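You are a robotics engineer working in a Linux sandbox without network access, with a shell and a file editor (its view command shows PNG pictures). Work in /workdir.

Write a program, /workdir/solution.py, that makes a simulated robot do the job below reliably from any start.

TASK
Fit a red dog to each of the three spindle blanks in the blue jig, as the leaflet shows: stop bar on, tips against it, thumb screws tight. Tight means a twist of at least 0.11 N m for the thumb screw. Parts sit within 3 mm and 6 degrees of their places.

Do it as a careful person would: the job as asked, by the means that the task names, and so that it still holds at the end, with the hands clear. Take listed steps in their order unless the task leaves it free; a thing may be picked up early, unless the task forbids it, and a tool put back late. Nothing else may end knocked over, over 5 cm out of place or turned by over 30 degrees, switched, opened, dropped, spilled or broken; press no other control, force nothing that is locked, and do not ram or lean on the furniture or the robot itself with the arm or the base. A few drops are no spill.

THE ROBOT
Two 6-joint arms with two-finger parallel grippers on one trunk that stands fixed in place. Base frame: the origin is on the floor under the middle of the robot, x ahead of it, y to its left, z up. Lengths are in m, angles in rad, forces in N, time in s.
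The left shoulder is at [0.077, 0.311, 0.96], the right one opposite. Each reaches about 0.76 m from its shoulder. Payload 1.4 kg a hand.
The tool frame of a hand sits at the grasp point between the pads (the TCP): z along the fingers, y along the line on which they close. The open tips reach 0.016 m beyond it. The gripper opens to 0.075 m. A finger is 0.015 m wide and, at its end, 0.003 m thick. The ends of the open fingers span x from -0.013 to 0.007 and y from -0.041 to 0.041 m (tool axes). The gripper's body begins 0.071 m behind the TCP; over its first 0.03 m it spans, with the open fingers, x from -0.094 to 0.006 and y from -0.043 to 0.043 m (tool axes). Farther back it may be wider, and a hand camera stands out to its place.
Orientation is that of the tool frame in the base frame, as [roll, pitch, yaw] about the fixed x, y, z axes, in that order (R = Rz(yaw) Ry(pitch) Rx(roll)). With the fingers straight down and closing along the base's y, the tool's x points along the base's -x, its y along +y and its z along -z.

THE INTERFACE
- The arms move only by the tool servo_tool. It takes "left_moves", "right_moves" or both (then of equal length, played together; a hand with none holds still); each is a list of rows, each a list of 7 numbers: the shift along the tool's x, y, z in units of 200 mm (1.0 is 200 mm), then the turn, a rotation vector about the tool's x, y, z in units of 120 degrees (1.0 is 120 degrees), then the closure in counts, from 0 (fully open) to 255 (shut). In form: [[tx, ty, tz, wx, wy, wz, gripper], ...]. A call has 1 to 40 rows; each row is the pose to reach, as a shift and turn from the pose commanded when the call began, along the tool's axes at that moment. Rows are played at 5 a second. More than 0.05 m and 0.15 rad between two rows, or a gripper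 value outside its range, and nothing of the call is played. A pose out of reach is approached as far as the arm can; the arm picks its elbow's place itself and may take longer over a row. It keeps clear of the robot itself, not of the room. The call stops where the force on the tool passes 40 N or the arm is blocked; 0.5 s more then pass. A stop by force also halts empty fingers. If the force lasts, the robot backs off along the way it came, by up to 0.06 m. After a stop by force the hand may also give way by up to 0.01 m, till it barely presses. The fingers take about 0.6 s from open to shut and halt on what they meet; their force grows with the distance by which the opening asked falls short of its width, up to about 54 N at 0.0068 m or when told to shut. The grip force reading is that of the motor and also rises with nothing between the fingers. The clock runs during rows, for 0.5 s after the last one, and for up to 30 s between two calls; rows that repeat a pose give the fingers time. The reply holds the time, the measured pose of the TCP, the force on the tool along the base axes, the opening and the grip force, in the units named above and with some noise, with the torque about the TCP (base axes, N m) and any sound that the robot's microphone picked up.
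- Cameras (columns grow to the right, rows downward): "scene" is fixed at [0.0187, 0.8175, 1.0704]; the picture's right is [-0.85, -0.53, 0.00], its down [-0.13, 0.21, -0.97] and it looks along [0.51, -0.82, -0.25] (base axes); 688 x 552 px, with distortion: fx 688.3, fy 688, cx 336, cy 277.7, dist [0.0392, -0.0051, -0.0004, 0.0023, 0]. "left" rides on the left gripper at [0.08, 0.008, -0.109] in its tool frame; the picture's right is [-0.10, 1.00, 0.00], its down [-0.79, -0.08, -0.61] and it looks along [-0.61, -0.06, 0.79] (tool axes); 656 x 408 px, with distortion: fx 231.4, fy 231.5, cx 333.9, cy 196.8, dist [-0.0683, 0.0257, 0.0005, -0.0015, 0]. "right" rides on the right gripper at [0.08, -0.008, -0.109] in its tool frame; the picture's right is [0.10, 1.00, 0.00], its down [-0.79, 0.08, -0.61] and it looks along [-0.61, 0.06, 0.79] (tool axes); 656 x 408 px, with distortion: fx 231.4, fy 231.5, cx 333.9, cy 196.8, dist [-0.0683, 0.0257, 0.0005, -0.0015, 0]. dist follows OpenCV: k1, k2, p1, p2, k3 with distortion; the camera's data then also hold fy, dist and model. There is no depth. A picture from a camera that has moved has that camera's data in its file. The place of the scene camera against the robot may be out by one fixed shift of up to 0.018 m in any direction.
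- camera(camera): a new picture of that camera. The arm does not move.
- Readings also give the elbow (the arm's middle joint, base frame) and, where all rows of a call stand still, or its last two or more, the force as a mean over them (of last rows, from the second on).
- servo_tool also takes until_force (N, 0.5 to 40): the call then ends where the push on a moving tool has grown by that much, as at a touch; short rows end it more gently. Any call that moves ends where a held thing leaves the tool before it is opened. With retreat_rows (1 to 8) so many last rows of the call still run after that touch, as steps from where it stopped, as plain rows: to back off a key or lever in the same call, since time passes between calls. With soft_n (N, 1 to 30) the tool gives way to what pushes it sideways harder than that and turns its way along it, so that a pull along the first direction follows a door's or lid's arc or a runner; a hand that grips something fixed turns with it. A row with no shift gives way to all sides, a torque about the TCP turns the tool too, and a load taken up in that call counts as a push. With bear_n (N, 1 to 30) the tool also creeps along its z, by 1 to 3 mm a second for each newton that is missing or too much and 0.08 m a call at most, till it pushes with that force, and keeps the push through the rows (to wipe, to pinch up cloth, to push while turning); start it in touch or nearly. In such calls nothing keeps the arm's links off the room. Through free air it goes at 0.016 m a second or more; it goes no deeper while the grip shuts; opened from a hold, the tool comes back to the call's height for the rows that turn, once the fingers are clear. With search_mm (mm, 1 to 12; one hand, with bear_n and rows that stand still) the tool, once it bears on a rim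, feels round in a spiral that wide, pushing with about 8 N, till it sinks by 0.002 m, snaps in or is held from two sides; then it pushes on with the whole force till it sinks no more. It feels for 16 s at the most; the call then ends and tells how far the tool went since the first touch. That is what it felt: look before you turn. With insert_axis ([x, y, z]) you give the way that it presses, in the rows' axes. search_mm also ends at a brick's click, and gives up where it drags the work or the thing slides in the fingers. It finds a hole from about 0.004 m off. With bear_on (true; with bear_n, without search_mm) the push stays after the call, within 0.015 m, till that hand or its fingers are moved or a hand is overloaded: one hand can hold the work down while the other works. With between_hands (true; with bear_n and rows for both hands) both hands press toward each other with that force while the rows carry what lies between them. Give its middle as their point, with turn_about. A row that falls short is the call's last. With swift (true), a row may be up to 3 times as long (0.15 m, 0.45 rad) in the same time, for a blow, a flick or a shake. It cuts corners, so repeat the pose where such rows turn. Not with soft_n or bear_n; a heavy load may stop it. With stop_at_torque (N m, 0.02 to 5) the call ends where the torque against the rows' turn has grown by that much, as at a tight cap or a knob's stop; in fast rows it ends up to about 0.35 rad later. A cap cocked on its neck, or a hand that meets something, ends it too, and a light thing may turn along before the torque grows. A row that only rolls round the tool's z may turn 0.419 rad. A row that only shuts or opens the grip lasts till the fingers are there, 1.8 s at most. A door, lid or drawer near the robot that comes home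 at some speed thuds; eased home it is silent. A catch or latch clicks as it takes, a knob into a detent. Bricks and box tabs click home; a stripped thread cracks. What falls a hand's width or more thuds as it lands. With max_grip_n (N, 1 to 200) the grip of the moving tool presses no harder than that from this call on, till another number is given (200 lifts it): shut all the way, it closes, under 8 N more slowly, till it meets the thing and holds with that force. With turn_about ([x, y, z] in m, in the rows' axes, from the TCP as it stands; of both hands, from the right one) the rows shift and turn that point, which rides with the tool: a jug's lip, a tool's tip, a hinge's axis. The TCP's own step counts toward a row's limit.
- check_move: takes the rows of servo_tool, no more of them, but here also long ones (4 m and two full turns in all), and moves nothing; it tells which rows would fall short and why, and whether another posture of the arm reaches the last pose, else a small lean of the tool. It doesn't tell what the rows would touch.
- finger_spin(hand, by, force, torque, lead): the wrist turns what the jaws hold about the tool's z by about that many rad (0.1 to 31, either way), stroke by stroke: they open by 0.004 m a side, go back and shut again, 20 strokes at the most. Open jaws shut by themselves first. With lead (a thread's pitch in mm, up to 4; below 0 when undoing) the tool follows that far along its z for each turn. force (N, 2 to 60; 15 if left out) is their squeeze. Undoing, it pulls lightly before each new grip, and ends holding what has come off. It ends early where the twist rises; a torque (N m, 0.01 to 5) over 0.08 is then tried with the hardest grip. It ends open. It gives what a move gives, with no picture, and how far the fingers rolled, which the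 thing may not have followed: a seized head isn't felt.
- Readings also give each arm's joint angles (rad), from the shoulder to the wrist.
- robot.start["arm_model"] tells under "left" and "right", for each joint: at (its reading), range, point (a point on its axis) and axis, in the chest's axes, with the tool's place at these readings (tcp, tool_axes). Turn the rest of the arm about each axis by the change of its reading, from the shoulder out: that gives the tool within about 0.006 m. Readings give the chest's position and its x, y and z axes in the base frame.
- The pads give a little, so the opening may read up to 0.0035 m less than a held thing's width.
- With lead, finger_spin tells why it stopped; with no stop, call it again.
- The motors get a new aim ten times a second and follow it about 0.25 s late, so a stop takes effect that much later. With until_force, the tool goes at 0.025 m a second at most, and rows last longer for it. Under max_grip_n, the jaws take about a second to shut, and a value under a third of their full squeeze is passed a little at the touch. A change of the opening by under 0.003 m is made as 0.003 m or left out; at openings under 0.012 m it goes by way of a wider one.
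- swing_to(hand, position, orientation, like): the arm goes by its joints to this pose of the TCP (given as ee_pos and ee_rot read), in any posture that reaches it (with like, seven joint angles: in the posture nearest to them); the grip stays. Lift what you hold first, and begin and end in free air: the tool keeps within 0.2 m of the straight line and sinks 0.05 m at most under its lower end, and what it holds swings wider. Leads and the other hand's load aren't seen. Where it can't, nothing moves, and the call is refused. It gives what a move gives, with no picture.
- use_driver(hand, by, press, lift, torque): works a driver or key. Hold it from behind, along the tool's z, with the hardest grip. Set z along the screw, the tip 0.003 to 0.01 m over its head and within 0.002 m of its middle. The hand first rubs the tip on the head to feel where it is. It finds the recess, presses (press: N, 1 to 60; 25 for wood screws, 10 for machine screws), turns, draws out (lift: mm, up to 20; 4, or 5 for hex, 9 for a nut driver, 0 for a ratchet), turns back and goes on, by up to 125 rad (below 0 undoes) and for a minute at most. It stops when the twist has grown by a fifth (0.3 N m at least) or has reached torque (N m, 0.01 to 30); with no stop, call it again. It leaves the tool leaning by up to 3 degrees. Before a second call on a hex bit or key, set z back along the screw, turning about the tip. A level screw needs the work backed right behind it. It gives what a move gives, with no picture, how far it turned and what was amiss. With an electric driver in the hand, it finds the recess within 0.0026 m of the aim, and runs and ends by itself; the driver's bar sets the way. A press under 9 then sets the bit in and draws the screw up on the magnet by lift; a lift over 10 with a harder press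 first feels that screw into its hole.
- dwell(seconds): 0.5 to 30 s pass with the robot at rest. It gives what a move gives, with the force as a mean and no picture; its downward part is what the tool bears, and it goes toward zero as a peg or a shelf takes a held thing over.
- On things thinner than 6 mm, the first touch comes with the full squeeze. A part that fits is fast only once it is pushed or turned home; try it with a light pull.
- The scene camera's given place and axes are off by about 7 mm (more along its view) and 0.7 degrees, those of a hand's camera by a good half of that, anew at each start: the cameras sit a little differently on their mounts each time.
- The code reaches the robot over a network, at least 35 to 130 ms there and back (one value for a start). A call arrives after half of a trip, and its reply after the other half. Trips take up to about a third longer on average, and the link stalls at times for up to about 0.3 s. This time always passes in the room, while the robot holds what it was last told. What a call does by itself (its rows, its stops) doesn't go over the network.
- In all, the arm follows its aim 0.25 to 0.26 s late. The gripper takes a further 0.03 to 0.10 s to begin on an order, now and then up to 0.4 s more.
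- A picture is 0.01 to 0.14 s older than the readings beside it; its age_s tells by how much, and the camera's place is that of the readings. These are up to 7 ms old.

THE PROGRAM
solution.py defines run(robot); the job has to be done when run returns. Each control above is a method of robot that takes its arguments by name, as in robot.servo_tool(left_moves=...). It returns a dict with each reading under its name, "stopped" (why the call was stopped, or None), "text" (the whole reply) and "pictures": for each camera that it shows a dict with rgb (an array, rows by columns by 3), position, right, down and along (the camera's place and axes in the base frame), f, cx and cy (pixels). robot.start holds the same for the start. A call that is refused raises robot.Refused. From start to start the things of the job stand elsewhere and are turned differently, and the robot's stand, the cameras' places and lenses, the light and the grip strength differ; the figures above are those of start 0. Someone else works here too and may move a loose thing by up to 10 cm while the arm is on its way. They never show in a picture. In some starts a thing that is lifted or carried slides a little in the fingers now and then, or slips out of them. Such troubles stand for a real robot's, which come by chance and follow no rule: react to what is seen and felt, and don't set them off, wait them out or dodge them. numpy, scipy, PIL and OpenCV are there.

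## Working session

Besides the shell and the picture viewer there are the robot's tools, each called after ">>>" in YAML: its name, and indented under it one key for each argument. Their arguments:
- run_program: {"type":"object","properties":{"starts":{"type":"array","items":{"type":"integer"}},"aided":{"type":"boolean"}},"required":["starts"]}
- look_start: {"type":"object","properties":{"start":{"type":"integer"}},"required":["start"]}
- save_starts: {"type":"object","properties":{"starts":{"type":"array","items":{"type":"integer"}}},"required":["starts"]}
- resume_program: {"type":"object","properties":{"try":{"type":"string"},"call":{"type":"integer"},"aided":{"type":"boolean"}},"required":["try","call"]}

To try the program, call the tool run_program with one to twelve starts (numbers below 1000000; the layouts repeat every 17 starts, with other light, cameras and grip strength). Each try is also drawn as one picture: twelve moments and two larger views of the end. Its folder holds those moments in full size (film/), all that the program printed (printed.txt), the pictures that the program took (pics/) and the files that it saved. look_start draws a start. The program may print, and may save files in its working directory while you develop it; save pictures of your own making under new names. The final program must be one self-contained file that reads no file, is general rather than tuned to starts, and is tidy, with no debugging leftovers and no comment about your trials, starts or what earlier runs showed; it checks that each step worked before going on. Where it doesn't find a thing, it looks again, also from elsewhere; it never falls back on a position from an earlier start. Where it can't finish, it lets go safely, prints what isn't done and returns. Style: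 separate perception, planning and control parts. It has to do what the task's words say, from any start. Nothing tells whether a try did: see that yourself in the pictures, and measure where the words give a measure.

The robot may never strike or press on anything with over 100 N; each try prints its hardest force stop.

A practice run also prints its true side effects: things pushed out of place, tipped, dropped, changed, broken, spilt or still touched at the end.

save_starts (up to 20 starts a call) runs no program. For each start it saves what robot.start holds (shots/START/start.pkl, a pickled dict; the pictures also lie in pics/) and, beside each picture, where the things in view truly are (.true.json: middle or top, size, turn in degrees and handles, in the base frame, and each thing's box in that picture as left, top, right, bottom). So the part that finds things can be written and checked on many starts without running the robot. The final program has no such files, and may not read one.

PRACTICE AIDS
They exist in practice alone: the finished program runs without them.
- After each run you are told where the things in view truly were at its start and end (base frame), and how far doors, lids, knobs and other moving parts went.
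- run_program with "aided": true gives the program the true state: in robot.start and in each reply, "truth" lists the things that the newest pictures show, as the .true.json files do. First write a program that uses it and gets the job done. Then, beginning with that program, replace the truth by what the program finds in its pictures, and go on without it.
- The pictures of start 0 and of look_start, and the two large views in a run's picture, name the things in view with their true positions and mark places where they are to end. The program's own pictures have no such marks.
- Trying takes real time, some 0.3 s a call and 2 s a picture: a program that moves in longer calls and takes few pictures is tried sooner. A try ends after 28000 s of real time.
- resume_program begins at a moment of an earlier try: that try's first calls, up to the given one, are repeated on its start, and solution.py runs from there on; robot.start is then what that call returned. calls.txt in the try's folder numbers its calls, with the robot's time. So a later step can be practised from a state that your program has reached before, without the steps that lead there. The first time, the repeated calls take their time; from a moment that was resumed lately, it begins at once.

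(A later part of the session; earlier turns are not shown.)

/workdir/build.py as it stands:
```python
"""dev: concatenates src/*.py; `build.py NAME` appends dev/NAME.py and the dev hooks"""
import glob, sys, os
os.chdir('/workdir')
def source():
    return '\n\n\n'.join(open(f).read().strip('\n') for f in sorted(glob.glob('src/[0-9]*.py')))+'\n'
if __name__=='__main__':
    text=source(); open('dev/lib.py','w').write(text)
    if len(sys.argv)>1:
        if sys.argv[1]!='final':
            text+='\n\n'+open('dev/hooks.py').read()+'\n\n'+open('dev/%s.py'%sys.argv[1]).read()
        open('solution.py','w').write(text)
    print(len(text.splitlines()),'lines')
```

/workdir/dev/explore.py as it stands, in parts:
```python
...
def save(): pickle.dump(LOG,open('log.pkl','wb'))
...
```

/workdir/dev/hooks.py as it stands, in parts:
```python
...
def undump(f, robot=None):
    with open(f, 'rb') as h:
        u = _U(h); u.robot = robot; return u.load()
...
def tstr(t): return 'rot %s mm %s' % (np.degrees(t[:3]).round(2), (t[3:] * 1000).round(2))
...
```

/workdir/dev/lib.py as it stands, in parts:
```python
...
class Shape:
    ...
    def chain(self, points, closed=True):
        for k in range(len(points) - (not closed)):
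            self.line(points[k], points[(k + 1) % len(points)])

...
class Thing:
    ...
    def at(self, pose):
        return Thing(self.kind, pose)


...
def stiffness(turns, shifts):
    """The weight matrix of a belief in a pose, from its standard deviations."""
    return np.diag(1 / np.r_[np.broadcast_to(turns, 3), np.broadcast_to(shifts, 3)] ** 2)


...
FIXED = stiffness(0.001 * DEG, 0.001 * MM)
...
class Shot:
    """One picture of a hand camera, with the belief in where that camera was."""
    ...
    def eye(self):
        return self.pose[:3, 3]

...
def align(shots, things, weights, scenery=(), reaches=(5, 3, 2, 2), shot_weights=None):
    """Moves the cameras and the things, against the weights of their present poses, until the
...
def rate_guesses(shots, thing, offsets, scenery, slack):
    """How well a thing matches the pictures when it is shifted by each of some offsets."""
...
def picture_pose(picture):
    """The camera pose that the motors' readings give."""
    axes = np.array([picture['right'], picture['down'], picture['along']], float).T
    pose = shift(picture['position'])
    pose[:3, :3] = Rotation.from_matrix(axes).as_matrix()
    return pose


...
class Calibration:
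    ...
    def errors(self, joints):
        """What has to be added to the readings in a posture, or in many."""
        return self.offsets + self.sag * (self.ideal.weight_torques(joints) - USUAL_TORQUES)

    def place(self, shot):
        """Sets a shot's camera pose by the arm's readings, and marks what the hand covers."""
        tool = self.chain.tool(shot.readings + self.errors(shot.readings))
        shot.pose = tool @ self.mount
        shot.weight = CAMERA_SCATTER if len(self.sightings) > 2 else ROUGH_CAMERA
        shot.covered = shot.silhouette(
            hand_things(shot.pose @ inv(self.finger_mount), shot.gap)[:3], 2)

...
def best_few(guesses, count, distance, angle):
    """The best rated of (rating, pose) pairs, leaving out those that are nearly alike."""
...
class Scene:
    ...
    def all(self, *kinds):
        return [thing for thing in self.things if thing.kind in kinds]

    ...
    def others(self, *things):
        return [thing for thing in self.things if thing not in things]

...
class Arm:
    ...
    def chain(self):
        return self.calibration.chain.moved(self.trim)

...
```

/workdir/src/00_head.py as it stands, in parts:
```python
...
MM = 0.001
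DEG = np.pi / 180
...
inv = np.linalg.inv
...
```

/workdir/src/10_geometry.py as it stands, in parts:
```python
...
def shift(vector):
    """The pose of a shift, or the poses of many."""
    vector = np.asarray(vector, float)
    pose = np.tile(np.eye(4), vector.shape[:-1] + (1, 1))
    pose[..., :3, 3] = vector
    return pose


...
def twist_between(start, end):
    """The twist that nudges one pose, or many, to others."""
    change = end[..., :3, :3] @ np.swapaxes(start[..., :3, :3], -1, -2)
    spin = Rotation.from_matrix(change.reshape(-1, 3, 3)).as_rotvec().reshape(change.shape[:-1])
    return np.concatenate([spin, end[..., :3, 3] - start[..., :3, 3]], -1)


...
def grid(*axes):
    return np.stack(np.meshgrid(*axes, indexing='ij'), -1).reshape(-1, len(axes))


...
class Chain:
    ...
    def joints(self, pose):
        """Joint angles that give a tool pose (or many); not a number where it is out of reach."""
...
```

```bash
cd /workdir; cat src/60_control.py src/70_cell.py src/75_handling.py
```

```text
# ======================================================================================
# Control
# ======================================================================================

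JOINT_LAG = np.array([2.0, 12.5, 7.0, 6.5, 5.5, 3.7]) / 1000
JOINT_STIFFNESS = np.array([80, 80, 80, 10, 10, 10])
ROW_LIMIT = 40
WEIGHTS = {'bar': 1.3, 'dog': 0.6, 'blank': 0.65, 'screw': 0.35}


class Link:
    """The robot and its newest readings."""

    def __init__(self, robot):
        self.robot, self.reply = robot, robot.start


class Arm:
    """Moves one arm along true joint angles, making up for its offsets and its friction."""

    def __init__(self, link, side):
        self.link, self.side = link, side
        mount = inv(read_pose(link.reply, side)) @ picture_pose(link.reply['pictures'][side])
        self.calibration = Calibration(side, mount)
        self.ideal = self.calibration.ideal
        self.aim, self.opening = self.readings, WIDE_OPEN
        self.trim = np.eye(4)
        self.load = None

    def reading(self, name):
        return np.asarray(self.link.reply[self.side + '_' + name], float)

    @property
    def chain(self):
        return self.calibration.chain.moved(self.trim)

    @property
    def readings(self):
        return self.ideal.joints(read_pose(self.link.reply, self.side))

    @property
    def joints(self):
        readings = self.readings
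        return readings + self.calibration.errors(readings)

    @property
    def pose(self):
        return self.chain.tool(self.joints)

    @property
    def gap(self):
        return float(self.reading('finger_gap'))

    def held(self):
        """The load, where it is now."""
        return self.load.at(self.pose @ self.load.pose)

    def things(self):
        return arm_things(self.chain, self.joints, self.gap)

    def readings_at(self, joints):
        return joints - self.calibration.errors(joints - self.calibration.offsets)

    def trim_by(self, shot):
        """Takes a registered picture's word for where the hand is."""
        joints = shot.readings + self.calibration.errors(shot.readings)
        self.trim = shot.pose @ inv(self.calibration.chain.tool(joints) @ self.calibration.finger_mount)

    def resume_control(self):
        """Aims the arm at where it is, so that its aim is known again."""
        self.aim = self.readings
        pose = self.ideal.tool(self.aim)
        self.link.reply = self.link.robot.swing_to(
            hand=self.side, position=pose[:3, 3].tolist(),
            orientation=Rotation.from_matrix(pose[:3, :3]).as_euler('xyz').tolist())

    def play(self, aims, openings=None, **options):
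        """Sends joint aims, one to a row; tells whether all were played without a stop."""
        steps, last = [], self.aim
        for aim, opening in zip(aims, np.broadcast_to(openings if openings is not None
                                                      else self.opening, len(aims))):
            steps += [(joints, opening) for joints in resample(self.ideal, [last, aim], 0.046, 0.138)[1:]]
            last = aim
        for first in range(0, len(steps), ROW_LIMIT):
            back, rows = inv(self.ideal.tool(self.aim)), []
            for self.aim, self.opening in steps[first:first + ROW_LIMIT]:
                step = back @ self.ideal.tool(self.aim)
                spin = Rotation.from_matrix(step[:3, :3]).as_rotvec() / (120 * DEG)
                rows.append([*(step[:3, 3] / 0.2).tolist(), *spin.tolist(),
                             round(255 * (1 - float(self.opening) / WIDE_OPEN))])
            self.link.reply = self.link.robot.servo_tool(**{self.side + '_moves': rows}, **options)
            if self.link.reply['stopped'] or 'out of reach' in self.link.reply['text']:
                self.resume_control()
                return False
        return True

    def load_lead(self, joints):
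        """How far the aim must lead the soft joints for them to bear the load."""
        weight = WEIGHTS[self.load.kind] if self.load else 0.0
        return weight * self.chain.jacobian(joints)[..., 5] / JOINT_STIFFNESS

    def leading(self, path):
        """Aims that lead the joints along a path, which begins where they are, against friction."""
        wanted = self.readings_at(path) + self.load_lead(path)
        lead, anchor, aims = self.aim - wanted[0], wanted[0], []
        for joints in wanted[1:]:
            moving = np.abs(joints - anchor) > 0.0005
            lead = np.where(moving, np.sign(joints - anchor) * JOINT_LAG, lead)
            anchor = np.where(moving, joints, anchor)
            aims.append(anchor + lead)
        return aims

    def follow(self, waypoints, stride=0.035, swing=0.12, opening=None):
        aims = self.leading(resample(self.chain, [self.joints] + list(waypoints), stride, swing))
        if not self.play(aims + aims[-1:], opening):
            raise Setback('the %s arm was stopped' % self.side)

    def joints_for(self, poses):
        joints = self.chain.joints(poses)
        if joint_room(np.atleast_2d(joints)).min() < -0.1:
            raise Setback('out of the %s arm\'s reach' % self.side)
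        return joints

    def glide(self, poses, stride=0.008):
        """Goes from tool pose to tool pose in straight lines."""
        path = [straight(start, end)[1:] for start, end in zip([self.pose] + poses, poses)]
        self.follow(self.joints_for(np.concatenate(path)), stride, 12 * stride)

    def slide(self, pose, stride=0.008):
        self.glide([pose], stride)

    def relax(self):
        """Stops pushing."""
        self.play([self.readings + self.load_lead(self.joints)] * 2)

    def push(self, forces, point):
        """Pushes from where the hand is with each of some forces in turn, at a point."""
        wrenches = np.c_[np.cross(point - self.pose[:3, 3], forces), forces]
        leads = wrenches @ self.chain.jacobian(self.joints).T / JOINT_STIFFNESS
        leads += JOINT_LAG * np.tanh(leads / JOINT_LAG)
        if not self.play(self.readings + self.load_lead(self.joints) + leads):
            raise Setback('the %s arm was stopped' % self.side)

    def picture(self, bystanders=()):
        picture = self.link.robot.camera(camera=self.side)['pictures'][self.side]
        readings = self.ideal.joints(picture_pose(picture) @ inv(self.calibration.given_mount))
        shot = Shot(picture, self.side, readings, self.gap, list(bystanders))
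        self.calibration.place(shot)
        return shot

    def set_opening(self, opening, force=None):
        rows = 3 + int(abs(opening - self.gap) / 0.025)
        self.play([self.aim] * rows, opening, **({'max_grip_n': force} if force else {}))
# ======================================================================================
# The work cell: both arms among the things
# ======================================================================================

def patch(middle, half=0.08, height=0.05):
    """Points spread over a square above the table."""
    return grid(*[np.linspace(-half, half, 5)] * 2, [TABLE_TOP + height]) + np.r_[middle[:2], 0]


class Cell:
    """Moves the arms clear of everything, and keeps the scene up to date with their cameras."""

    def __init__(self, robot):
        link = Link(robot)
        self.arms = [Arm(link, side) for side in SIDES]
        self.scene = Scene()
        self.unseen = [Thing('unknown', np.eye(4))]

    def other(self, arm):
        return self.arms[arm is self.arms[0]]

    def mover(self, arm, extra=()):
        other = self.other(arm)
        shunned = other.things() + list(extra) + ([other.held()] if other.load else [])
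        return Mover(arm.chain, arm.gap, self.scene.things + self.unseen + [FURNITURE], shunned, arm.load)

    def travel(self, arm, joints):
        route = self.mover(arm).route(arm.joints, joints)
        arm.follow(route[1:])

    def park(self, arm):
        arm.trim = np.eye(4)
        if np.abs(arm.joints - rest_joints(arm.chain)).max() > 0.15:
            self.travel(arm, rest_joints(arm.chain))

    def shoot(self, arm):
        return arm.picture(self.other(arm).things())

    def point_camera(self, arm, probes, reach, eyes=(), keep_off=()):
        """Turns a camera on some points, from a side unlike those of some other eyes."""
        arm.trim = np.eye(4)
        for joints in viewpoints(self.mover(arm, keep_off), arm.calibration.mount, arm.joints,
                                 probes, reach, eyes):
            try:
                route = self.mover(arm).route(arm.joints, joints)
            except Setback:
                continue
            arm.follow(route[1:])
            arm.play([arm.aim])
            return
        raise Setback('no viewpoint for the %s camera' % arm.side)

    def look(self, arm, probes, reach, earlier=()):
        self.point_camera(arm, probes, reach, [shot.eye for shot in earlier])
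        return self.shoot(arm)

    def wanted(self):
        held = [arm.load.kind for arm in self.arms if arm.load]
        return {name: kind.count - held.count(name) for name, kind in PARTS.items()}

    def take_in(self, arm, shot):
        """Looks for the fittings not yet found, and calibrates the cameras on those in view."""
        own = arm.calibration
        own.place(shot)
        for names in (('jig',), BOARDS):
            if names == ('jig',) or len(own.sightings) > 2:
                self.scene.find_fittings(names, shot)
            for fitting in self.scene.all(*names):
                sighting = self.scene.sight(shot, fitting, 0.012 if len(own.sightings) > 3 else 0.06)
                if sighting:
                    own.sightings.append(sighting)
                    calibrate([each.calibration for each in self.arms])
                    own.place(shot)

    def survey_with(self, arm):
        """Calibrates one arm and its camera while it looks over its side of the table."""
        side, shots = np.array([1, arm.chain.sign]), []

        def look_at(middle, half, reach, earlier=()):
            shots.append(self.look(arm, patch(middle, half), reach, earlier))
            return shots[-1]

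        for opening, spot in ((0.02, (0.5, 0.1)), (0.045, (0.55, 0.0)), (WIDE_OPEN, (0.5, 0.25))):
            arm.set_opening(opening)
            look_at(spot * side, 0.08, (0.3, 0.4), shots)
        arm.calibration.fit_mount(shots)
        for shot in list(shots):
            self.take_in(arm, shot)
        for spot in ((0.5, -0.15), (0.45, 0.0), (0.62, 0.15), (0.4, 0.3)):
            if not self.scene.one('jig'):
                self.take_in(arm, look_at(spot * side, 0.08, (0.25, 0.4), shots))
        if not self.scene.one('jig'):
            raise Setback('the jig was not found')
        for _ in range(3):
            self.take_in(arm, look_at(self.scene.one('jig').middle, 0.06, (0.2, 0.3), shots[3:]))
        for spot in ((0.62, 0.25), (0.42, 0.38), (0.36, 0.12)):
            self.take_in(arm, look_at(spot * side, 0.08, (0.22, 0.35)))
        for spot in ((0.5, 0.2), (0.5, 0.35), (0.55, 0.1), (0.4, 0.25)):
            if not self.scene.one(BOARDS[arm.side == 'right']):
                self.take_in(arm, look_at(spot * side, 0.08, (0.22, 0.35), shots[6:]))
        self.park(arm)
        return shots

    def survey(self):
        for arm in self.arms:
            arm.resume_control()
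        shots = [shot for arm in self.arms for shot in self.survey_with(arm)]
        for shot in shots:
            self.arms[SIDES.index(shot.side)].calibration.place(shot)
        self.scene.find_leaflet(shots)
        self.scene.update(shots, self.wanted())
        if self.scene.one('leaflet'):
            self.unseen = []
# ======================================================================================
# Handling: taking parts up, carrying them and setting them down
# ======================================================================================

INSPECTED = stiffness(1.5 * DEG, 1.2 * MM)
HELD = stiffness(2 * DEG, 2 * MM)
IN_JAWS = stiffness(np.array([3, 12, 3]) * DEG, np.array([2.5, 0.6, 2.5]) * MM)
LIFT = {'bar': 0.035, 'dog': 0.05, 'blank': 0.03, 'screw': 0.035}


def probes_on(part):
    points = part.shape.points
    return carry(part.pose, points[::len(points) // 40])


class Handler(Cell):
    """Moves parts about the cell."""

    def nearest_arm(self, point):
        return min(self.arms, key=lambda arm: norm(arm.chain.base[:3, 3] - point))

    def inspect(self, part):
        """Looks closely at a loose part; gives it as it lies now."""
        arm, shots = self.nearest_arm(part.middle), []
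        self.park(self.other(arm))
        arm.set_opening(0.06)
        for _ in range(2):
            shots.append(self.look(arm, probes_on(part), (0.13, 0.25), shots))
        self.scene.register(shots)
        self.scene.things.remove(part)
        found = self.scene.adopt(
            part.kind, [part.pose] + self.scene.part_guesses(part.kind, part.pose[:3, 3], shots), shots)
        part = self.scene.things[-1]
        self.scene.update(shots, self.wanted())
        if not found or part not in self.scene.things:
            raise Setback('a part is not where it was')
        return part

    def take(self, arm, part, transfer):
        """Grips a part, steering by the hand's camera, and lifts it."""
        self.park(self.other(arm))
        approach, up = inv(part.pose) @ transfer.tool, way_out(transfer.tool)
        self.travel(arm, arm.joints_for(shift(HOVER * up) @ transfer.tool))
        arm.set_opening(transfer.opening)
        for height in (0.4 * HOVER, 0):
            shot = self.shoot(arm)
            self.scene.locate([shot])
            if not self.scene.track([shot], part, INSPECTED):
                raise Setback('the %s is not where it was' % part.kind)
            arm.trim_by(shot)
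            arm.slide(shift(height * up) @ part.pose @ approach)
        arm.set_opening(0)
        self.scene.things.remove(part)
        arm.load = part.at(inv(transfer.grip))
        self.scene.note('gap', arm.gap, transfer.width)
        arm.slide(shift(LIFT[part.kind] * Z) @ arm.pose)
        self.check_hold(arm)

    def check_hold(self, arm):
        """Sees how the load lies in the jaws."""
        shot = self.shoot(arm)
        shot.pose, shot.bystanders = arm.calibration.finger_mount, []
        near = np.arange(-6, 7, 1.5) * MM
        turns = turn(Y, np.arange(-24, 25, 6) * DEG)
        guesses = try_poses([shot], arm.load.kind, turns @ arm.load.pose, grid(near, [0], near), [], 1)
        fits = [align([shot], [arm.load.at(pose)], [IN_JAWS], shot_weights=[FIXED])
                for pose in [arm.load.pose] + best_few(guesses, 3, 0.003, 8 * DEG)]
        fit = max(fits, key=lambda fit: fit.match[0] * fit.support[0] / (fit.support[0] + 20))
        self.scene.note('hold', [(f.match[0].round(2), f.support[0]) for f in fits], twist_between(arm.load.pose, fit.poses[1]))
        arm.load.pose = fit.poses[1]

    def way_in(self, arm, place):
        """The poses along which the arm can bring its load to a place, if it can."""
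        hold = Grips(inv(arm.load.pose)[None], np.array([arm.gap]), np.zeros(1))
        return Deliveries(arm.chain, place, hold, self.scene.things + [FURNITURE]).best(0)[0]

    def bring(self, arm, way):
        """Carries the load to the start of its way in, and has the other camera watch."""
        helper, tools = self.other(arm), way @ inv(arm.load.pose)
        self.park(helper)
        self.travel(arm, arm.joints_for(tools[0]))
        keep_off = [thing for tool in (tools[-1], shift(HOVER * Z) @ tools[0])
                    for thing in arm_things(arm.chain, arm.chain.joints(tool), arm.gap)]
        helper.set_opening(0.06)
        self.point_camera(helper, probes_on(arm.load.at(way[1])), (0.12, 0.28),
                          [(tools[1] @ arm.calibration.mount)[:3, 3]], keep_off)

    def observe(self, arm):
        """Measures the load against the jig with both cameras; gives its pose."""
        shots = [self.shoot(arm), self.shoot(self.other(arm))]
        self.scene.locate(shots, [arm.held()])
        arm.trim_by(shots[0])
        shots[1].bystanders, part = arm.things(), arm.held()
        slipped = arm.pose @ turn(Y, np.arange(-20, 21, 4) * DEG) @ arm.load.pose
        if not self.scene.track(shots, part, HELD, slipped):
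            raise Setback('the %s is not in the hand as expected' % part.kind)
        arm.load.pose = inv(arm.pose) @ part.pose
        return part.pose

    def move_load(self, arm, pose, stride=0.008):
        arm.slide(pose @ inv(arm.load.pose), stride)

    def home_in(self, arm, pose, tip, tolerance):
        """Hops down onto a pose until a point of the load is over its place."""
        bias, last = np.zeros(3), None
        for _ in range(8):
            miss = carry(arm.held().pose, tip) - carry(pose, tip)
            self.scene.note('miss', (miss * 1000).round(1))
            if norm(miss[:2]) < tolerance and abs(miss[2]) < 3 * MM:
                return
            if last is not None:
                bias -= 0.6 * miss
            last = shift(bias) @ pose @ inv(arm.load.pose)
            arm.glide([shift(7 * MM * Z) @ last, last], 0.005)

    def let_go(self, arm, pose, seated):
        """Opens the jaws a little and draws them off the part."""
        self.scene.things.append(Thing(arm.load.kind, pose, seated))
        arm.load = None
        arm.relax()
        arm.set_opening(arm.gap + SIDE_ROOM + MM)
        arm.slide(shift(HOVER * way_out(arm.pose)) @ arm.pose)
```

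```bash
cd /workdir; cat dev/hooks.py dev/x_dog.py dev/x_ins.py dev/dv.py dev/off.py par.sh dev/resume.txt
```

```text
# ---------------- dev hooks ----------------
import pickle, time, sys, os, traceback
np.set_printoptions(precision=2, suppress=True, linewidth=170)
Shot.__getstate__ = lambda s: {**s.__dict__, 'cache': {}}
class Tap:
    """logs calls"""
    def __init__(s, robot):
        s._r = robot; s.shots = []; s.start = robot.start; s.Refused = robot.Refused; s.n = 0; s.log = []; s.truth = robot.start.get('truth'); s.t0 = time.time(); s.clock = robot.start.get('clock', 0)
    def __getattr__(s, name):
        if name.startswith('_'): raise AttributeError(name)
        f = getattr(s._r, name)
        def g(**kw):
            try: r = f(**kw)
            except s.Refused as e:
                print('REFUSED', name, e); raise
            s.n += 1; s.clock = r.get('clock', s.clock)
            if r.get('truth'): s.truth = r['truth']
            odd = [l for l in r.get('text', '').split('\n') if l.strip() and name != 'camera' and not l.startswith(('left_', 'right_', 'clock', 'chest')) and 'joints allow a turn' not in l]
            if odd or r.get('stopped'): print('   [#%d %s: %s]' % (s.n, name, ' | '.join(odd)[:300] or r['stopped']))
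            s.log.append((s.n, name, kw, {k: v for k, v in r.items() if k not in ('pictures', 'text')}))
            return r
        return g
import copyreg
class _P(pickle.Pickler):
    def persistent_id(s, o):
        if isinstance(o, Tap): return 'robot'
class _U(pickle.Unpickler):
    robot = None
    def persistent_load(s, pid): return s.robot
    def find_class(s, m, n): return globals()[n] if n in globals() and not m.startswith(('numpy', 'scipy', 'builtins')) else super().find_class(m, n)
import types
_mod = sys.modules.setdefault('job_state', types.ModuleType('job_state'))
for _c in [v for v in list(globals().values()) if isinstance(v, type) and v.__module__ == globals().get('__name__', 'builtins')]:
    try: _c.__module__ = 'job_state'; setattr(_mod, _c.__name__, _c)
    except Exception: pass
def dump(o, f):
    with open(f, 'wb') as h: _P(h).dump(o)
def undump(f, robot=None):
    with open(f, 'rb') as h:
        u = _U(h); u.robot = robot; return u.load()
def pstr(T):
    return '%s rpy %s' % ((T[:3, 3] * 1000).round(1), np.degrees(Rotation.from_matrix(T[:3, :3]).as_euler('xyz')).round(1))
def tstr(t): return 'rot %s mm %s' % (np.degrees(t[:3]).round(2), (t[3:] * 1000).round(2))
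def draw(shot, things, k=2, box=None, gamma=.8, dots=True):
    from PIL import Image, ImageDraw
    box = box or (0, 0, shot.rgb.shape[1], shot.rgb.shape[0])
    im = Image.fromarray((255 * (shot.rgb / 255.) ** gamma).astype('uint8')).crop(box); im = im.resize((int(im.width * k), int(im.height * k)), Image.BICUBIC); d = ImageDraw.Draw(im)
    for t in things:
        if hasattr(t.shape, 'points') and dots:
            for u in (outline(shot, shot.pose, t, [o for o in things if o is not t] + shot.bystanders)[1] - box[:2] + .5) * k - .5:
                d.ellipse([u[0] - .6, u[1] - .6, u[0] + .6, u[1] + .6], fill=(255, 0, 255))
    return im
def tile(ims, out, cols=2):
    from PIL import Image
    w = max(i.width for i in ims); h = max(i.height for i in ims); W = Image.new('RGB', (w * cols, h * ((len(ims) + cols - 1) // cols)))
    for i, im in enumerate(ims): W.paste(im, ((i % cols) * w, (i // cols) * h))
    W.save(out)
def around(shot, p, half=60):
    u = shot.pixels(np.asarray(p)); x = int(np.clip(u[0], half, 656 - half)); y = int(np.clip(u[1], half, 408 - half)); return (x - half, y - half, x + half, y + half)

RESUME = '/workdir/dev/resume.txt'
def begin(robot, make):
    """dev: wraps the robot, loads a checkpoint when resuming"""
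    tap = Tap(robot); global TAP; TAP = tap
    if robot.start.get('clock', 0) > 1:
        f = open(RESUME).read().strip(); job = undump(f, tap); job.__class__ = make; job.arms[0].link.reply = robot.start; tap.n = int(f.split('ck_')[1].split('.')[0].split('_')[0]); print('resumed', f, 'clock', tap.clock)
    else: job = make(tap)
    return tap, job
def checkpoint(job, tag=''):
    dump(job, 'ck_%d_%s.pkl' % (TAP.n, tag)); print('checkpoint', TAP.n, tag, 'clock', TAP.clock, 'cpu %.0f' % time.process_time(), flush=True)
_shoot = Cell.shoot
def _tapped(s, arm):
    sh = _shoot(s, arm); sh.truth = TAP.truth; sh.n = TAP.n; TAP.shots.append(sh); return sh
Cell.shoot = _tapped

def _fmt(x):
    if isinstance(x, np.ndarray) and x.shape == (6,): return tstr(x)
    if isinstance(x, (float, np.floating)): return '%.4g' % x
    if isinstance(x, (list, tuple)): return '(' + ' '.join(_fmt(y) for y in x) + ')'
    return str(x)
QUIET = {'sight', 'fitting', 'leaflet'}
def _note(s, *a):
    if a[0] not in QUIET and 'TAP' in globals(): print('#%d' % TAP.n, *[_fmt(x) for x in a], flush=True)
Scene.note = _note
_track = Scene.track
def _tracked(s, shots, part, *a, **k):
    ok = _track(s, shots, part, *a, **k)
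    if 'TAP' in globals() and DRAW:
        tile([draw(sh, s.others(part) + [part], 3, around(sh, part.middle, 90)) for sh in shots], 'tr_%03d.png' % TAP.n, len(shots))
    return ok
DRAW = True
Scene.track = _tracked
def injig(cell, pose):
    return inv(cell.scene.one('jig').pose) @ pose
def run(robot):
    tap, cell = begin(robot, Handler)
    try:
        arm = cell.arms[0]; jig = cell.scene.one('jig'); place = bar_place(jig); way = cell.way_in(arm, place)
        cell.move_load(arm, way[0])
        for _ in range(2):
            print('err', tstr(twist_between(way[1], cell.observe(arm)))); cell.home_in(arm, way[1], np.zeros(3), 0.6 * MM)
        cell.move_load(arm, shift(-3 * MM * Z) @ way[2], 0.004); print('home', tstr(twist_between(way[2], arm.held().pose)), arm.reading('force'))
        print('err', tstr(twist_between(way[2], cell.observe(arm))))
        cell.let_go(arm, way[2], True); checkpoint(cell, 'bar')
        part = cell.inspect(cell.scene.all('dog')[0]); print('dog', pstr(part.pose))
        place = dog_place(jig, SLOT_X[0])
        k, tr = plan_transfer([a.chain for a in cell.arms], part, place, cell.scene.others(part) + [FURNITURE]); arm = cell.arms[k]
        print(arm.side, 'cost', tr.cost, 'grip', pstr(tr.grip), 'tool', pstr(tr.tool), tr.place is place)
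        cell.take(arm, part, tr)
        way = cell.way_in(arm, place); cell.bring(arm, way); print('joints', arm.joints)
        tip = -DOG_TAIL * MM * Z
        for _ in range(3):
            print('err', tstr(twist_between(way[1], cell.observe(arm)))); cell.home_in(arm, way[1], tip, 0.4 * MM)
        checkpoint(cell, 'doghover')
        cell.move_load(arm, shift(-14 * MM * Z) @ way[1], 0.003); print('home', tstr(twist_between(way[2], arm.held().pose)), arm.reading('force'))
        print('err', tstr(twist_between(way[2], cell.observe(arm))))
    except Exception: traceback.print_exc(file=sys.stdout)
def run(robot):
    tap, cell = begin(robot, Handler)
    try:
        for a in cell.arms: a.trim = np.eye(4)
        arm = cell.arms[0]; jig = cell.scene.one('jig'); place = dog_place(jig, SLOT_X[0]); way = cell.way_in(arm, place)
        tip = -DOG_TAIL * MM * Z; mouth = np.array([SLOT_X[0], 0, SLOT_TOP]) * MM; entry = shift((SLOT_TOP - BORE_HEIGHT + DOG_TAIL) * MM * Z) @ way[-1]
        cell.bring(arm, way)
        def where(): return ((carry(injig(cell, arm.held().pose), tip) - mouth) * 1e3).round(1)
        def ang(): return np.degrees(twist_between(entry, arm.held().pose)[:3]).round(1)
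        global DRAW; DRAW = True
        for d in ((1, 1), (-1, 1), (1, -1), (-1, -1)) * 2:
            lean = jig.pose[:3, :3] @ unit(np.r_[d, 0]); M = carry(entry, tip)
            tilted = shift(-2.8 * MM * lean) @ swivel(entry, M, np.cross(Z, lean) * 6 * DEG)
            cell.move_load(arm, shift(20 * MM * Z) @ tilted); cell.move_load(arm, shift(6 * MM * Z) @ tilted, .004); a0 = where(); cell.observe(arm); a = where()
            cell.move_load(arm, shift(-1.5 * MM * Z) @ tilted, .003); b = where(); F = arm.reading('force')
            print(d, 'hover', a0, a, 'landed', b, 'F', F, 'q', arm.joints)
            for f in ([-1.5 * Z] * 2 + [-2 * Z + k * lean for k in (.5, 1, 1.5, 2, 2.5, 2.5)],):
                arm.push(np.array(f), carry(arm.held().pose, tip)); b = where(); F = arm.reading('force'); cell.observe(arm)
                print('    pushed', b, 'seen', where(), ang(), 'F', F)
            arm.relax(); cell.move_load(arm, shift(12 * MM * Z) @ arm.held().pose)
    except Exception: traceback.print_exc(file=sys.stdout)
import subprocess, os; os.environ.get("NOBUILD") or subprocess.run(["python3","/workdir/build.py"],stdout=subprocess.DEVNULL)
exec(compile(open('/workdir/dev/lib.py').read(),'/workdir/dev/lib.py','exec'))
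exec(compile(open('/workdir/dev/hooks.py').read(),'/workdir/dev/hooks.py','exec'))
exec(compile(open('/workdir/dev/off.py').read(),'/workdir/dev/off.py','exec'))
def load_raw(n):
    raw,mounts=pickle.load(open('/workdir/data/%s.pkl'%n,'rb'))
    S=[]
    for r in raw:
        s=Shot(r,r['side'],r['joints'],r['gap'],[Thing(*b) for b in r['by']]); s.truth=r['truth']; S.append(s)
    return S,{k:Calibration(k,m) for k,m in mounts.items()}
def truth_of(S):
    th={}
    for s in S:
        for t in s.truth or []: th[(t['name'],tuple(np.round(t['centre'],2)))]=t
    return list(th.values())
NAMES={'bar':'stop bar','dog':'carrier dog','blank':'spindle blank','screw':'thumb screw','dog board':'dog board','blank board':'blank board','leaflet':'dog fitting leaflet'}
def gauge(scene,T):
    A=[];B=[]
    for k in ('dog board','blank board'):
        m=scene.one(k); t=[t for t in T if t['name']==k]
        if m and t: A.append(m.pose[:2,3]); B.append(t[0]['centre'][:2])
    A=np.array(A);B=np.array(B)
    if len(A)<2: return turn(Z,-heading(scene.one('jig').pose[:3,0]))
    a=heading(B[1]-B[0])-heading(A[1]-A[0]); G=turn(Z,a); G[:2,3]=B.mean(0)-G[:2,:2]@A.mean(0); return G
def compare(scene,T,only=None,tol=None):
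    G=gauge(scene,T); out=[]
    for t in scene.things:
        if t.kind=='jig' or (only and t.kind not in only): continue
        c=[x for x in T if x['name']==NAMES[t.kind]]
        if not c: out.append('%s ?'%t.kind); continue
        m=carry(G,t.middle); x=min(c,key=lambda x:norm(m-x['centre'])); P=G@t.pose
        e=(m-x['centre'])*1000; tilt=np.degrees(angle_between(P[:3,2],Z))
        if t.kind=='bar': tilt=min(tilt,180-tilt)
        yaw=(np.degrees(heading(P[:3,0]))-x['yaw']+90*(t.kind=='leaflet')*-1+180)%360-180
        if t.kind=='bar': yaw=(yaw+90)%180-90
        if t.kind in('screw','blank'): yaw=0
        if tol is None or norm(e)>tol or abs(tilt-x['tilt'])>tol*2 or abs(yaw)>tol*2: out.append('%s %s yaw %.1f tilt %.0f/%d'%(t.kind,e.round(1),yaw,tilt,x['tilt']))
    return out
def plot(series, size=(520, 340), title=''):
    """series: list of (x, y, colour, line)"""
    from PIL import Image, ImageDraw
    im = Image.new('RGB', size, 'white'); d = ImageDraw.Draw(im)
    xs = np.concatenate([np.asarray(s[0], float) for s in series]); ys = np.concatenate([np.asarray(s[1], float) for s in series])
    x0, x1, y0, y1 = xs.min(), xs.max() + 1e-9, ys.min(), ys.max() + 1e-9
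    P = lambda x, y: (40 + (x - x0) / (x1 - x0) * (size[0] - 50), size[1] - 20 - (y - y0) / (y1 - y0) * (size[1] - 35))
    def ticks(a, b):
        st = 10 ** np.floor(np.log10((b - a) / 4)); st *= [k for k in (1, 2, 5, 10) if (b - a) / (st * k) < 10][0]
        return np.arange(np.ceil(a / st) * st, b, st)
    for t in ticks(x0, x1): d.line([P(t, y0), P(t, y1)], fill='#888' if abs(t) < 1e-9 else '#ddd'); d.text((P(t, y0)[0] - 5, size[1] - 15), '%g' % round(t, 6), fill='black')
    for t in ticks(y0, y1): d.line([P(x0, t), P(x1, t)], fill='#888' if abs(t) < 1e-9 else '#ddd'); d.text((2, P(x0, t)[1] - 5), '%g' % round(t, 6), fill='black')
    for x, y, c, line in series:
        pts = [P(a, b) for a, b in zip(x, y)]
        if line: d.line(pts, fill=c)
        for a, b in pts: d.ellipse([a - 2, b - 2, a + 2, b + 2], fill=c)
    d.text((50, 2), title, fill='black'); return im
#!/bin/bash
# par.sh script args...: two workers
export OMP_NUM_THREADS=1 OPENBLAS_NUM_THREADS=1
s=$1; shift; python3 /workdir/build.py >/dev/null
printf '%s\n' "$@" | NOBUILD=1 xargs -P2 -n1 python3 $s 2>&1 | sed 's/np.float64//g'
/workdir/runs/016_start0/ck_171_doghover.pkl
```

View /workdir/start0/pics/000_scene.png

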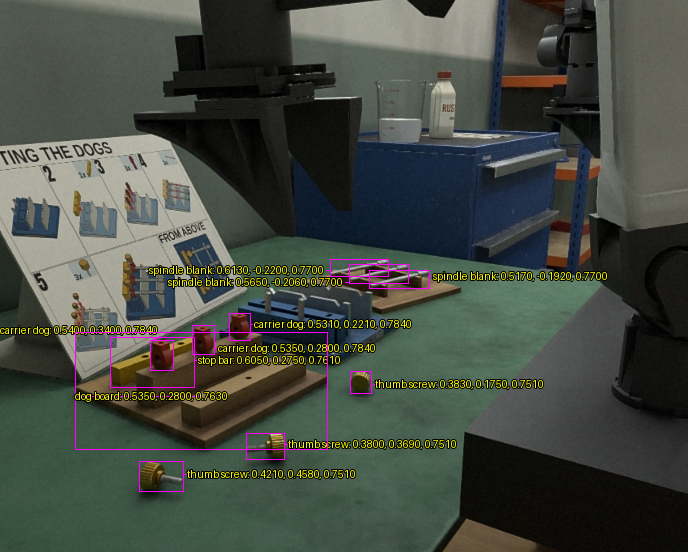

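```bash
cd /workdir; ls runs/022_start0 runs/022_start0/pics | head -80; cat runs/022_start0/printed.txt | head -80; ls data; ls /tmp/*.pkl | head -50
```

```text
runs/022_start0:
calls.txt
film
film.png
pics
printed.txt
solution.py
tr_180.png
tr_184.png
tr_190.png
tr_194.png
tr_200.png
tr_204.png
tr_210.png

runs/022_start0/pics:
217_left.json
217_left.png
218_right.json
218_right.png
221_left.json
221_left.png
222_right.json
222_right.png
227_left.json
227_left.png
228_right.json
228_right.png
231_left.json
231_left.png
232_right.json
232_right.png
238_left.json
238_left.png
239_right.json
239_right.png
242_left.json
242_left.png
243_right.json
243_right.png
248_left.json
248_left.png
249_right.json
249_right.png
resumed /workdir/runs/016_start0/ck_171_doghover.pkl clock 335.7
#180 track dog ((0.93 254)) rot [-0.03 -0.39  0.34] mm [-0.13 -0.16  0.08]
(1, 1) hover [-2.6 -1.5  0.7] [-3.8 -3.3  1. ] landed [-1.3 -3.1  0.7] F [-3.3  1.6 -0.8] q [0.37 1.09 0.78 0.89 1.66 0.41]
#184 track dog ((0.81 209) (0.79 217) (0.91 203) (0.85 203) (0.63 246)) rot [ 0.15  0.65 -0.29] mm [-3.26  0.15  1.38]
    pushed [ 1.4  1.5 -4. ] seen [ 0.8  4.1 -3.7] [-3.8  4.2 -0.1] F [-4.2 -0.9  0.3]
#190 track dog ((0.72 318) (0.92 331) (0.94 326) (0.88 326) (0.94 328)) rot [-0.14 -0.6  -0.52] mm [ 3.37 -0.02 -0.79]
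(-1, 1) hover [ 2.2 -1.3  5.4] [ 6.3 -2.4  7.4] landed [ 3.7 -3.5  1.3] F [ 1.6 -0.5  1.1] q [0.39 0.9  1.19 0.54 1.74 0.43]
#194 track dog ((0.92 259)) rot [ 0.45  1.55 -0.59] mm [-1.17 -0.13  0.26]
    pushed [ 2.   1.2 -1.2] seen [ 1.8  2.3 -1.9] [-3.4 -3.4 -0.6] F [ 2.9 -1.3  3.3]
#200 track dog ((0.77 245) (0.79 277) (0.8 261) (0.75 210) (0.73 249)) rot [ 0.61 -0.65 -3.56] mm [-4.66 -0.94  4.13]
(1, -1) hover [-1.7  2.4  3.2] [-8.1  1.2  5.2] landed [ 1.5 -0.6  3.2] F [-3.9  1.9 -1.5] q [0.41 1.22 0.53 1.05 1.82 0.49]
#204 track dog ((0.72 254) (0.66 236) (0.7 228) (0.54 280) (0.72 257)) rot [-1.37  1.3  -0.43] mm [-1.79  0.84 -0.05]
    pushed [ 2.1 -5.4  0.5] seen [-0.6 -5.8  1.9] [ 2.2  4.3 -0.2] F [ 0.8 -1.1  5.2]
#210 track dog ((0.57 233) (0.62 193) (0.59 214) (0.55 225) (0.59 205)) rot [  2.12 -16.65   0.1 ] mm [ 7.64  0.2  -2.47]
Traceback (most recent call last):
  File "solution.py", line 2188, in run
    cell.move_load(arm, shift(-1.5 * MM * Z) @ tilted, .003); b = where(); F = arm.reading('force')
    ~~~~~~~~~~~~~~^^^^^^^^^^^^^^^^^^^^^^^^^^^^^^^^^^^^^^^^^^
  File "solution.py", line 2054, in move_load
    arm.slide(pose @ inv(arm.load.pose), stride)
    ~~~~~~~~~^^^^^^^^^^^^^^^^^^^^^^^^^^^^^^^^^^^
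  File "solution.py", line 1813, in slide
    self.glide([pose], stride)
    ~~~~~~~~~~^^^^^^^^^^^^^^^^
  File "solution.py", line 1810, in glide
    self.follow(self.joints_for(np.concatenate(path)), stride, 12 * stride)
                ~~~~~~~~~~~~~~~^^^^^^^^^^^^^^^^^^^^^^
  File "solution.py", line 1804, in joints_for
    raise Setback('out of the %s arm\'s reach' % self.side)
job_state.Setback: out of the left arm's reach
0.pkl
1.pkl
10.pkl
12.pkl
14.pkl
15.pkl
16.pkl
2.pkl
4.pkl
5.pkl
7.pkl
8.pkl
/tmp/pt0.pkl
/tmp/pt1.pkl
/tmp/pt10.pkl
/tmp/pt12.pkl
/tmp/pt14.pkl
/tmp/pt15.pkl
/tmp/pt16.pkl
/tmp/pt2.pkl
/tmp/pt4.pkl
/tmp/pt5.pkl
/tmp/pt7.pkl
/tmp/pt8.pkl
/tmp/sight.pkl
/tmp/sv0.pkl
/tmp/sv1.pkl
/tmp/sv10.pkl
/tmp/sv12.pkl
/tmp/sv14.pkl
/tmp/sv15.pkl
/tmp/sv16.pkl
/tmp/sv2.pkl
/tmp/sv4.pkl
/tmp/sv5.pkl
/tmp/sv7.pkl
/tmp/sv8.pkl
/tmp/t1.pkl
/tmp/t5.pkl
```

```bash
cd /workdir; python3 -c "
from PIL import Image
a=[Image.open('runs/022_start0/tr_%d.png'%n) for n in (184,200)]
W=Image.new('RGB',(a[0].width,a[0].height*2))
for i,x in enumerate(a): W.paste(x,(0,i*x.height))
W.save('/tmp/a.png')"
```

```text
(no output)
```

View /tmp/a.png

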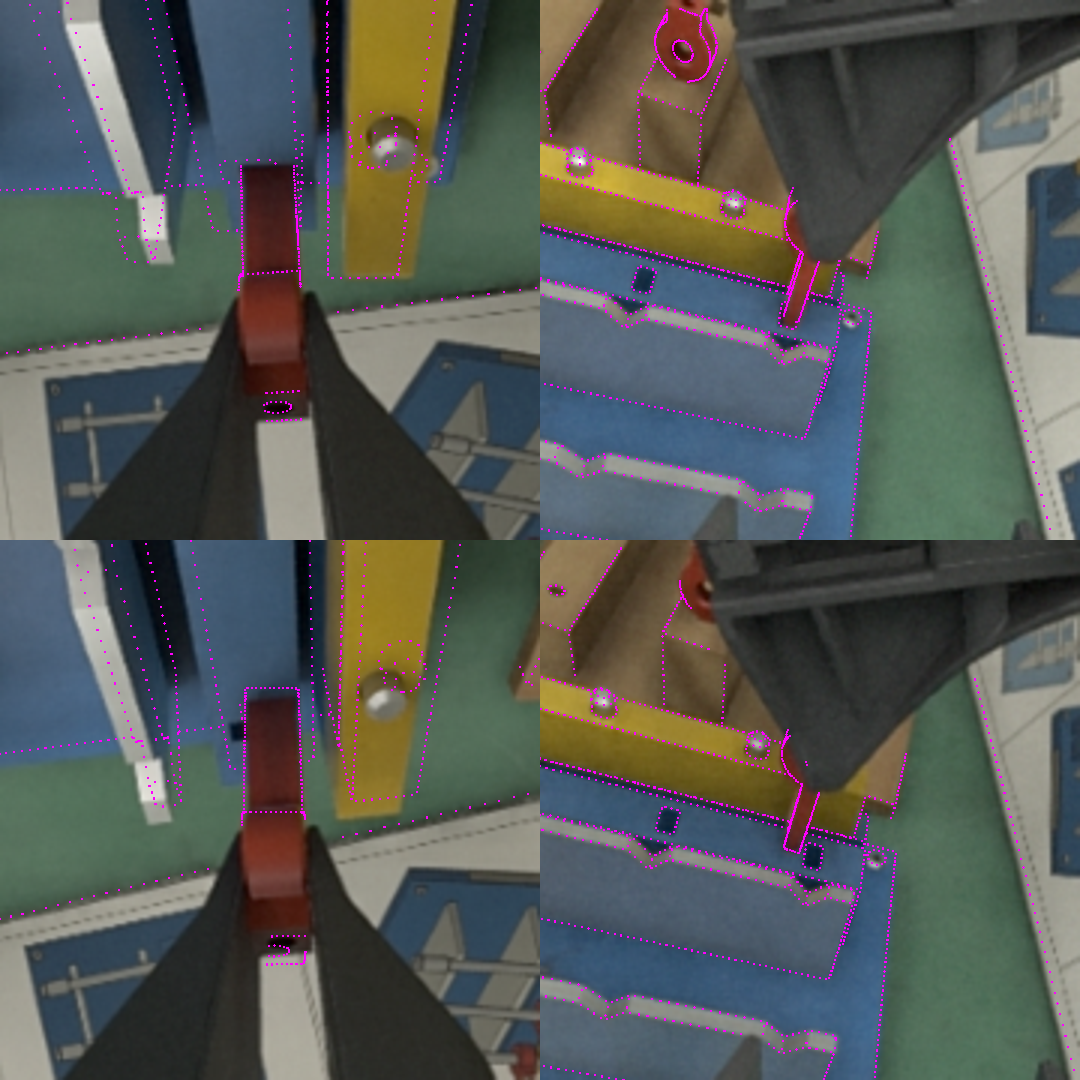

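```bash
cd /workdir; ls runs; cat runs/022_start0/pics/221_left.json; sed -n 170,260p runs/022_start0/calls.txt | cut -c1-150
```

```text
002_start15
003_start0
004_start3
005_start12
006_start12
007_start12
008_start0
008_start2
009_start1
009_start10
009_start12
009_start14
009_start15
009_start16
009_start4
009_start5
009_start7
009_start8
010_start0
010_start4
011_start0
012_start0
013_start0
014_start0
015_start0
016_start0
017_start0
018_start0
018_start4
019_start0
020_start0
021_start0
022_start0
{"position": [0.4776, 0.0961, 0.9028], "right": [0.0946, 0.9955, -0.0033], "down": [0.3951, -0.0345, 0.918], "along": [0.9137, -0.0881, -0.3965], "f": 231.4, "cx": 333.9, "cy": 196.8, "fy": 231.5, "dist": [-0.0683, 0.0257, 0.0005, -0.0015, 0], "model": "radial", "age_s": 0.085}170 334.2 s servo_tool
171 335.7 s servo_tool
172 340.2 s servo_tool
173 341.2 s servo_tool
174 342.4 s servo_tool
175 367.0 s servo_tool
176 367.8 s servo_tool
177 369.0 s servo_tool
178 370.5 s servo_tool
179 370.6 s camera
180 370.7 s camera
181 372.3 s servo_tool
182 374.5 s servo_tool
183 374.6 s camera
184 374.6 s camera
185 376.6 s servo_tool
186 377.8 s servo_tool
187 378.9 s servo_tool
188 380.7 s servo_tool
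189 380.8 s camera
190 380.8 s camera
191 383.4 s servo_tool
192 385.5 s servo_tool
193 385.6 s camera
194 385.6 s camera
195 387.2 s servo_tool
196 388.4 s servo_tool
197 389.6 s servo_tool
198 391.6 s servo_tool
199 391.6 s camera
200 391.7 s camera
201 394.3 s servo_tool
202 396.4 s servo_tool
203 396.5 s camera
204 396.6 s camera
205 398.5 s servo_tool
206 399.6 s servo_tool
207 400.8 s servo_tool
208 401.8 s servo_tool
209 401.9 s camera
210 401.9 s camera
```

```bash
cd /workdir; cat > dev/t9.py <<'E'
exec(open('/workdir/dev/dv.py').read())
import json, glob
from PIL import Image
cell=undump('runs/016_start0/ck_171_doghover.pkl'); arm=cell.arms[0]; arm.trim=np.eye(4); sc=cell.scene
c=arm.calibration
print([ (t.kind,t.seated) for t in sc.things], len(c.sightings))
LOOSE=stiffness(1.0*DEG,4*MM)
for f in sorted(glob.glob('runs/02[12]_start0/pics/*_left.png')):
    p=json.load(open(f[:-3]+'json')); p['rgb']=np.array(Image.open(f).convert('RGB'))
    r=arm.ideal.joints(picture_pose(p)@inv(c.given_mount)); sh=Shot(p,'left',r,0.0105,[]); c.place(sh); P0=sh.pose
    held=arm.load.at(P0@inv(c.finger_mount)@arm.load.pose)
    marks=sc.all('jig')+[t for t in sc.things if t.seated]; rest=sc.others(*marks)+[held]
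    t0=time.time()
    near=np.arange(-12,13,2)*MM; off=grid(near,near,near)
    R=sum(rate_guesses([sh],m,off,[o for o in marks if o is not m]+rest,2) for m in marks)
    G=best_few([(R[k],shift(-off[k])@P0) for k in np.argsort(-R)[:200]],3,0.005,1)
    res=[]
    for g in [P0]+G:
        sh.pose=g; fit=align([sh],marks,[FIXED]*len(marks),rest,(6,4,3,2,2),[LOOSE]); res.append((np.sum(fit.match*fit.support)/fit.support.sum(),fit.poses[0],fit.support))
    b=max(res,key=lambda e:e[0]); q=c.chain.joints(b[1]@inv(c.mount))-(r+c.errors(r))
    print(f[5:8],f[-12:-9],np.array([e[0] for e in res]),b[2],tstr(twist_between(P0@inv(c.mount),b[1]@inv(c.mount))),'dq',(q*1e3).round(0),'q',r,'%.1fs'%(time.time()-t0))
E
python3 dev/t9.py
```

```text
[('jig', False), ('dog board', False), ('blank board', False), ('leaflet', False), ('blank', False), ('blank', False), ('blank', False), ('dog', False), ('screw', False), ('screw', False), ('screw', False), ('bar', True), ('dog', False)] 18
021 211 [0.87 0.88 0.87 0.88] [547.  97.] rot [-0.12 -0.12 -0.25] mm [-2.94 -1.28  0.3 ] dq [  4. -20.  38. -21.  -1.  -0.] q [0.4  1.07 0.77 0.83 1.7  0.38] 0.3s
021 215 [0.87 0.87 0.87 0.87] [514.  75.] rot [-0.32 -0.12 -0.36] mm [-3.45 -2.73  0.89] dq [  5. -23.  42. -22.  -5.   1.] q [0.39 1.09 0.75 0.82 1.71 0.37] 0.3s
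021 221 [0.9  0.9  0.46 0.9 ] [471. 120.] rot [-0.06 -0.16 -0.07] mm [ 0.4  -0.4   1.04] dq [ 0. -2. -0. -1. -0. -1.] q [0.42 0.88 1.13 0.49 1.77 0.38] 0.3s
021 226 [0.33 0.94 0.94 0.69] [460. 170.] rot [-0.2  -0.53 -0.31] mm [ 1.65 -2.79  2.34] dq [ 3. -0. -4. -6. -1. -2.] q [0.45 0.78 1.44 0.16 1.86 0.39] 0.3s
021 232 [0.96 0.96 0.96 0.96] [467. 162.] rot [-0.06 -0.18 -0.1 ] mm [0.4  0.18 0.72] dq [-1. -3.  4. -5. -1. -2.] q [0.48 0.93 1.03 0.62 1.94 0.44] 0.3s
021 236 [0.97 0.97 0.97 0.74] [508. 165.] rot [-0.04 -0.25 -0.26] mm [-3.15 -1.05  0.88] dq [  4. -29.  54. -29.   1.  -1.] q [0.46 1.12 0.67 0.9  1.86 0.38] 0.3s
021 242 [0.84 0.84 0.84 0.84] [537.  88.] rot [-0.12 -0.22 -0.22] mm [-0.44 -1.26  0.55] dq [ 2. -6. 10. -9. -1. -1.] q [0.46 0.92 1.   0.68 1.92 0.31] 0.3s
021 247 [0.87 0.88 0.88 0.88] [531.  63.] rot [ 0.22 -0.52  0.16] mm [1.18 1.41 2.04] dq [-1. -6.  6. -7.  7. -1.] q [0.47 0.92 1.01 0.69 1.93 0.31] 0.3s
022 217 [0.88 0.88 0.88 0.88] [544. 108.] rot [-0.07  0.01 -0.3 ] mm [-2.63 -1.51 -0.53] dq [  4. -13.  27. -14.  -2.  -1.] q [0.4  1.04 0.81 0.8  1.7  0.38] 0.3s
022 221 [0.9  0.9  0.9  0.77] [512.  76.] rot [-0.32 -0.13 -0.36] mm [-3.07 -2.95  1.08] dq [  5. -21.  36. -19.  -5.   1.] q [0.39 1.09 0.74 0.83 1.71 0.36] 0.3s
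022 227 [0.93 0.94 0.93 0.33] [481. 137.] rot [-0.14 -0.15 -0.07] mm [0.73 0.17 1.02] dq [-1. -2.  0. -2. -2. -2.] q [0.42 0.88 1.13 0.5  1.77 0.38] 0.3s
022 231 [0.92 0.92 0.44 0.92] [513. 153.] rot [-0.18 -0.44 -0.25] mm [ 0.85 -2.56  2.11] dq [ 4. -2. -1. -5. -0. -1.] q [0.42 0.88 1.17 0.48 1.77 0.38] 0.3s
022 238 [0.38 0.96 0.96 0.76] [517. 170.] rot [-0.03 -0.05 -0.01] mm [-6.38  3.16 -1.82] dq [ -1. -72. 148. -77.  -0.  -1.] q [0.45 1.18 0.54 0.99 1.85 0.39] 0.3s
022 242 [0.34 0.96 0.96 0.96] [479. 161.] rot [ 0.14 -0.08 -0.02] mm [-7.95  4.67 -1.2 ] dq [ -1. -92. 186. -95.   2.  -2.] q [0.45 1.2  0.51 0.97 1.85 0.44] 0.3s
022 248 [0.23 0.21 0.22 0.28] [515. 197.] rot [-0.43 -0.13 -0.53] mm [-11.46   0.05 -12.8 ] dq [  7. -44. 135. -96.  -6.   1.] q [0.47 0.98 0.99 0.62 1.95 0.43] 0.3s
```

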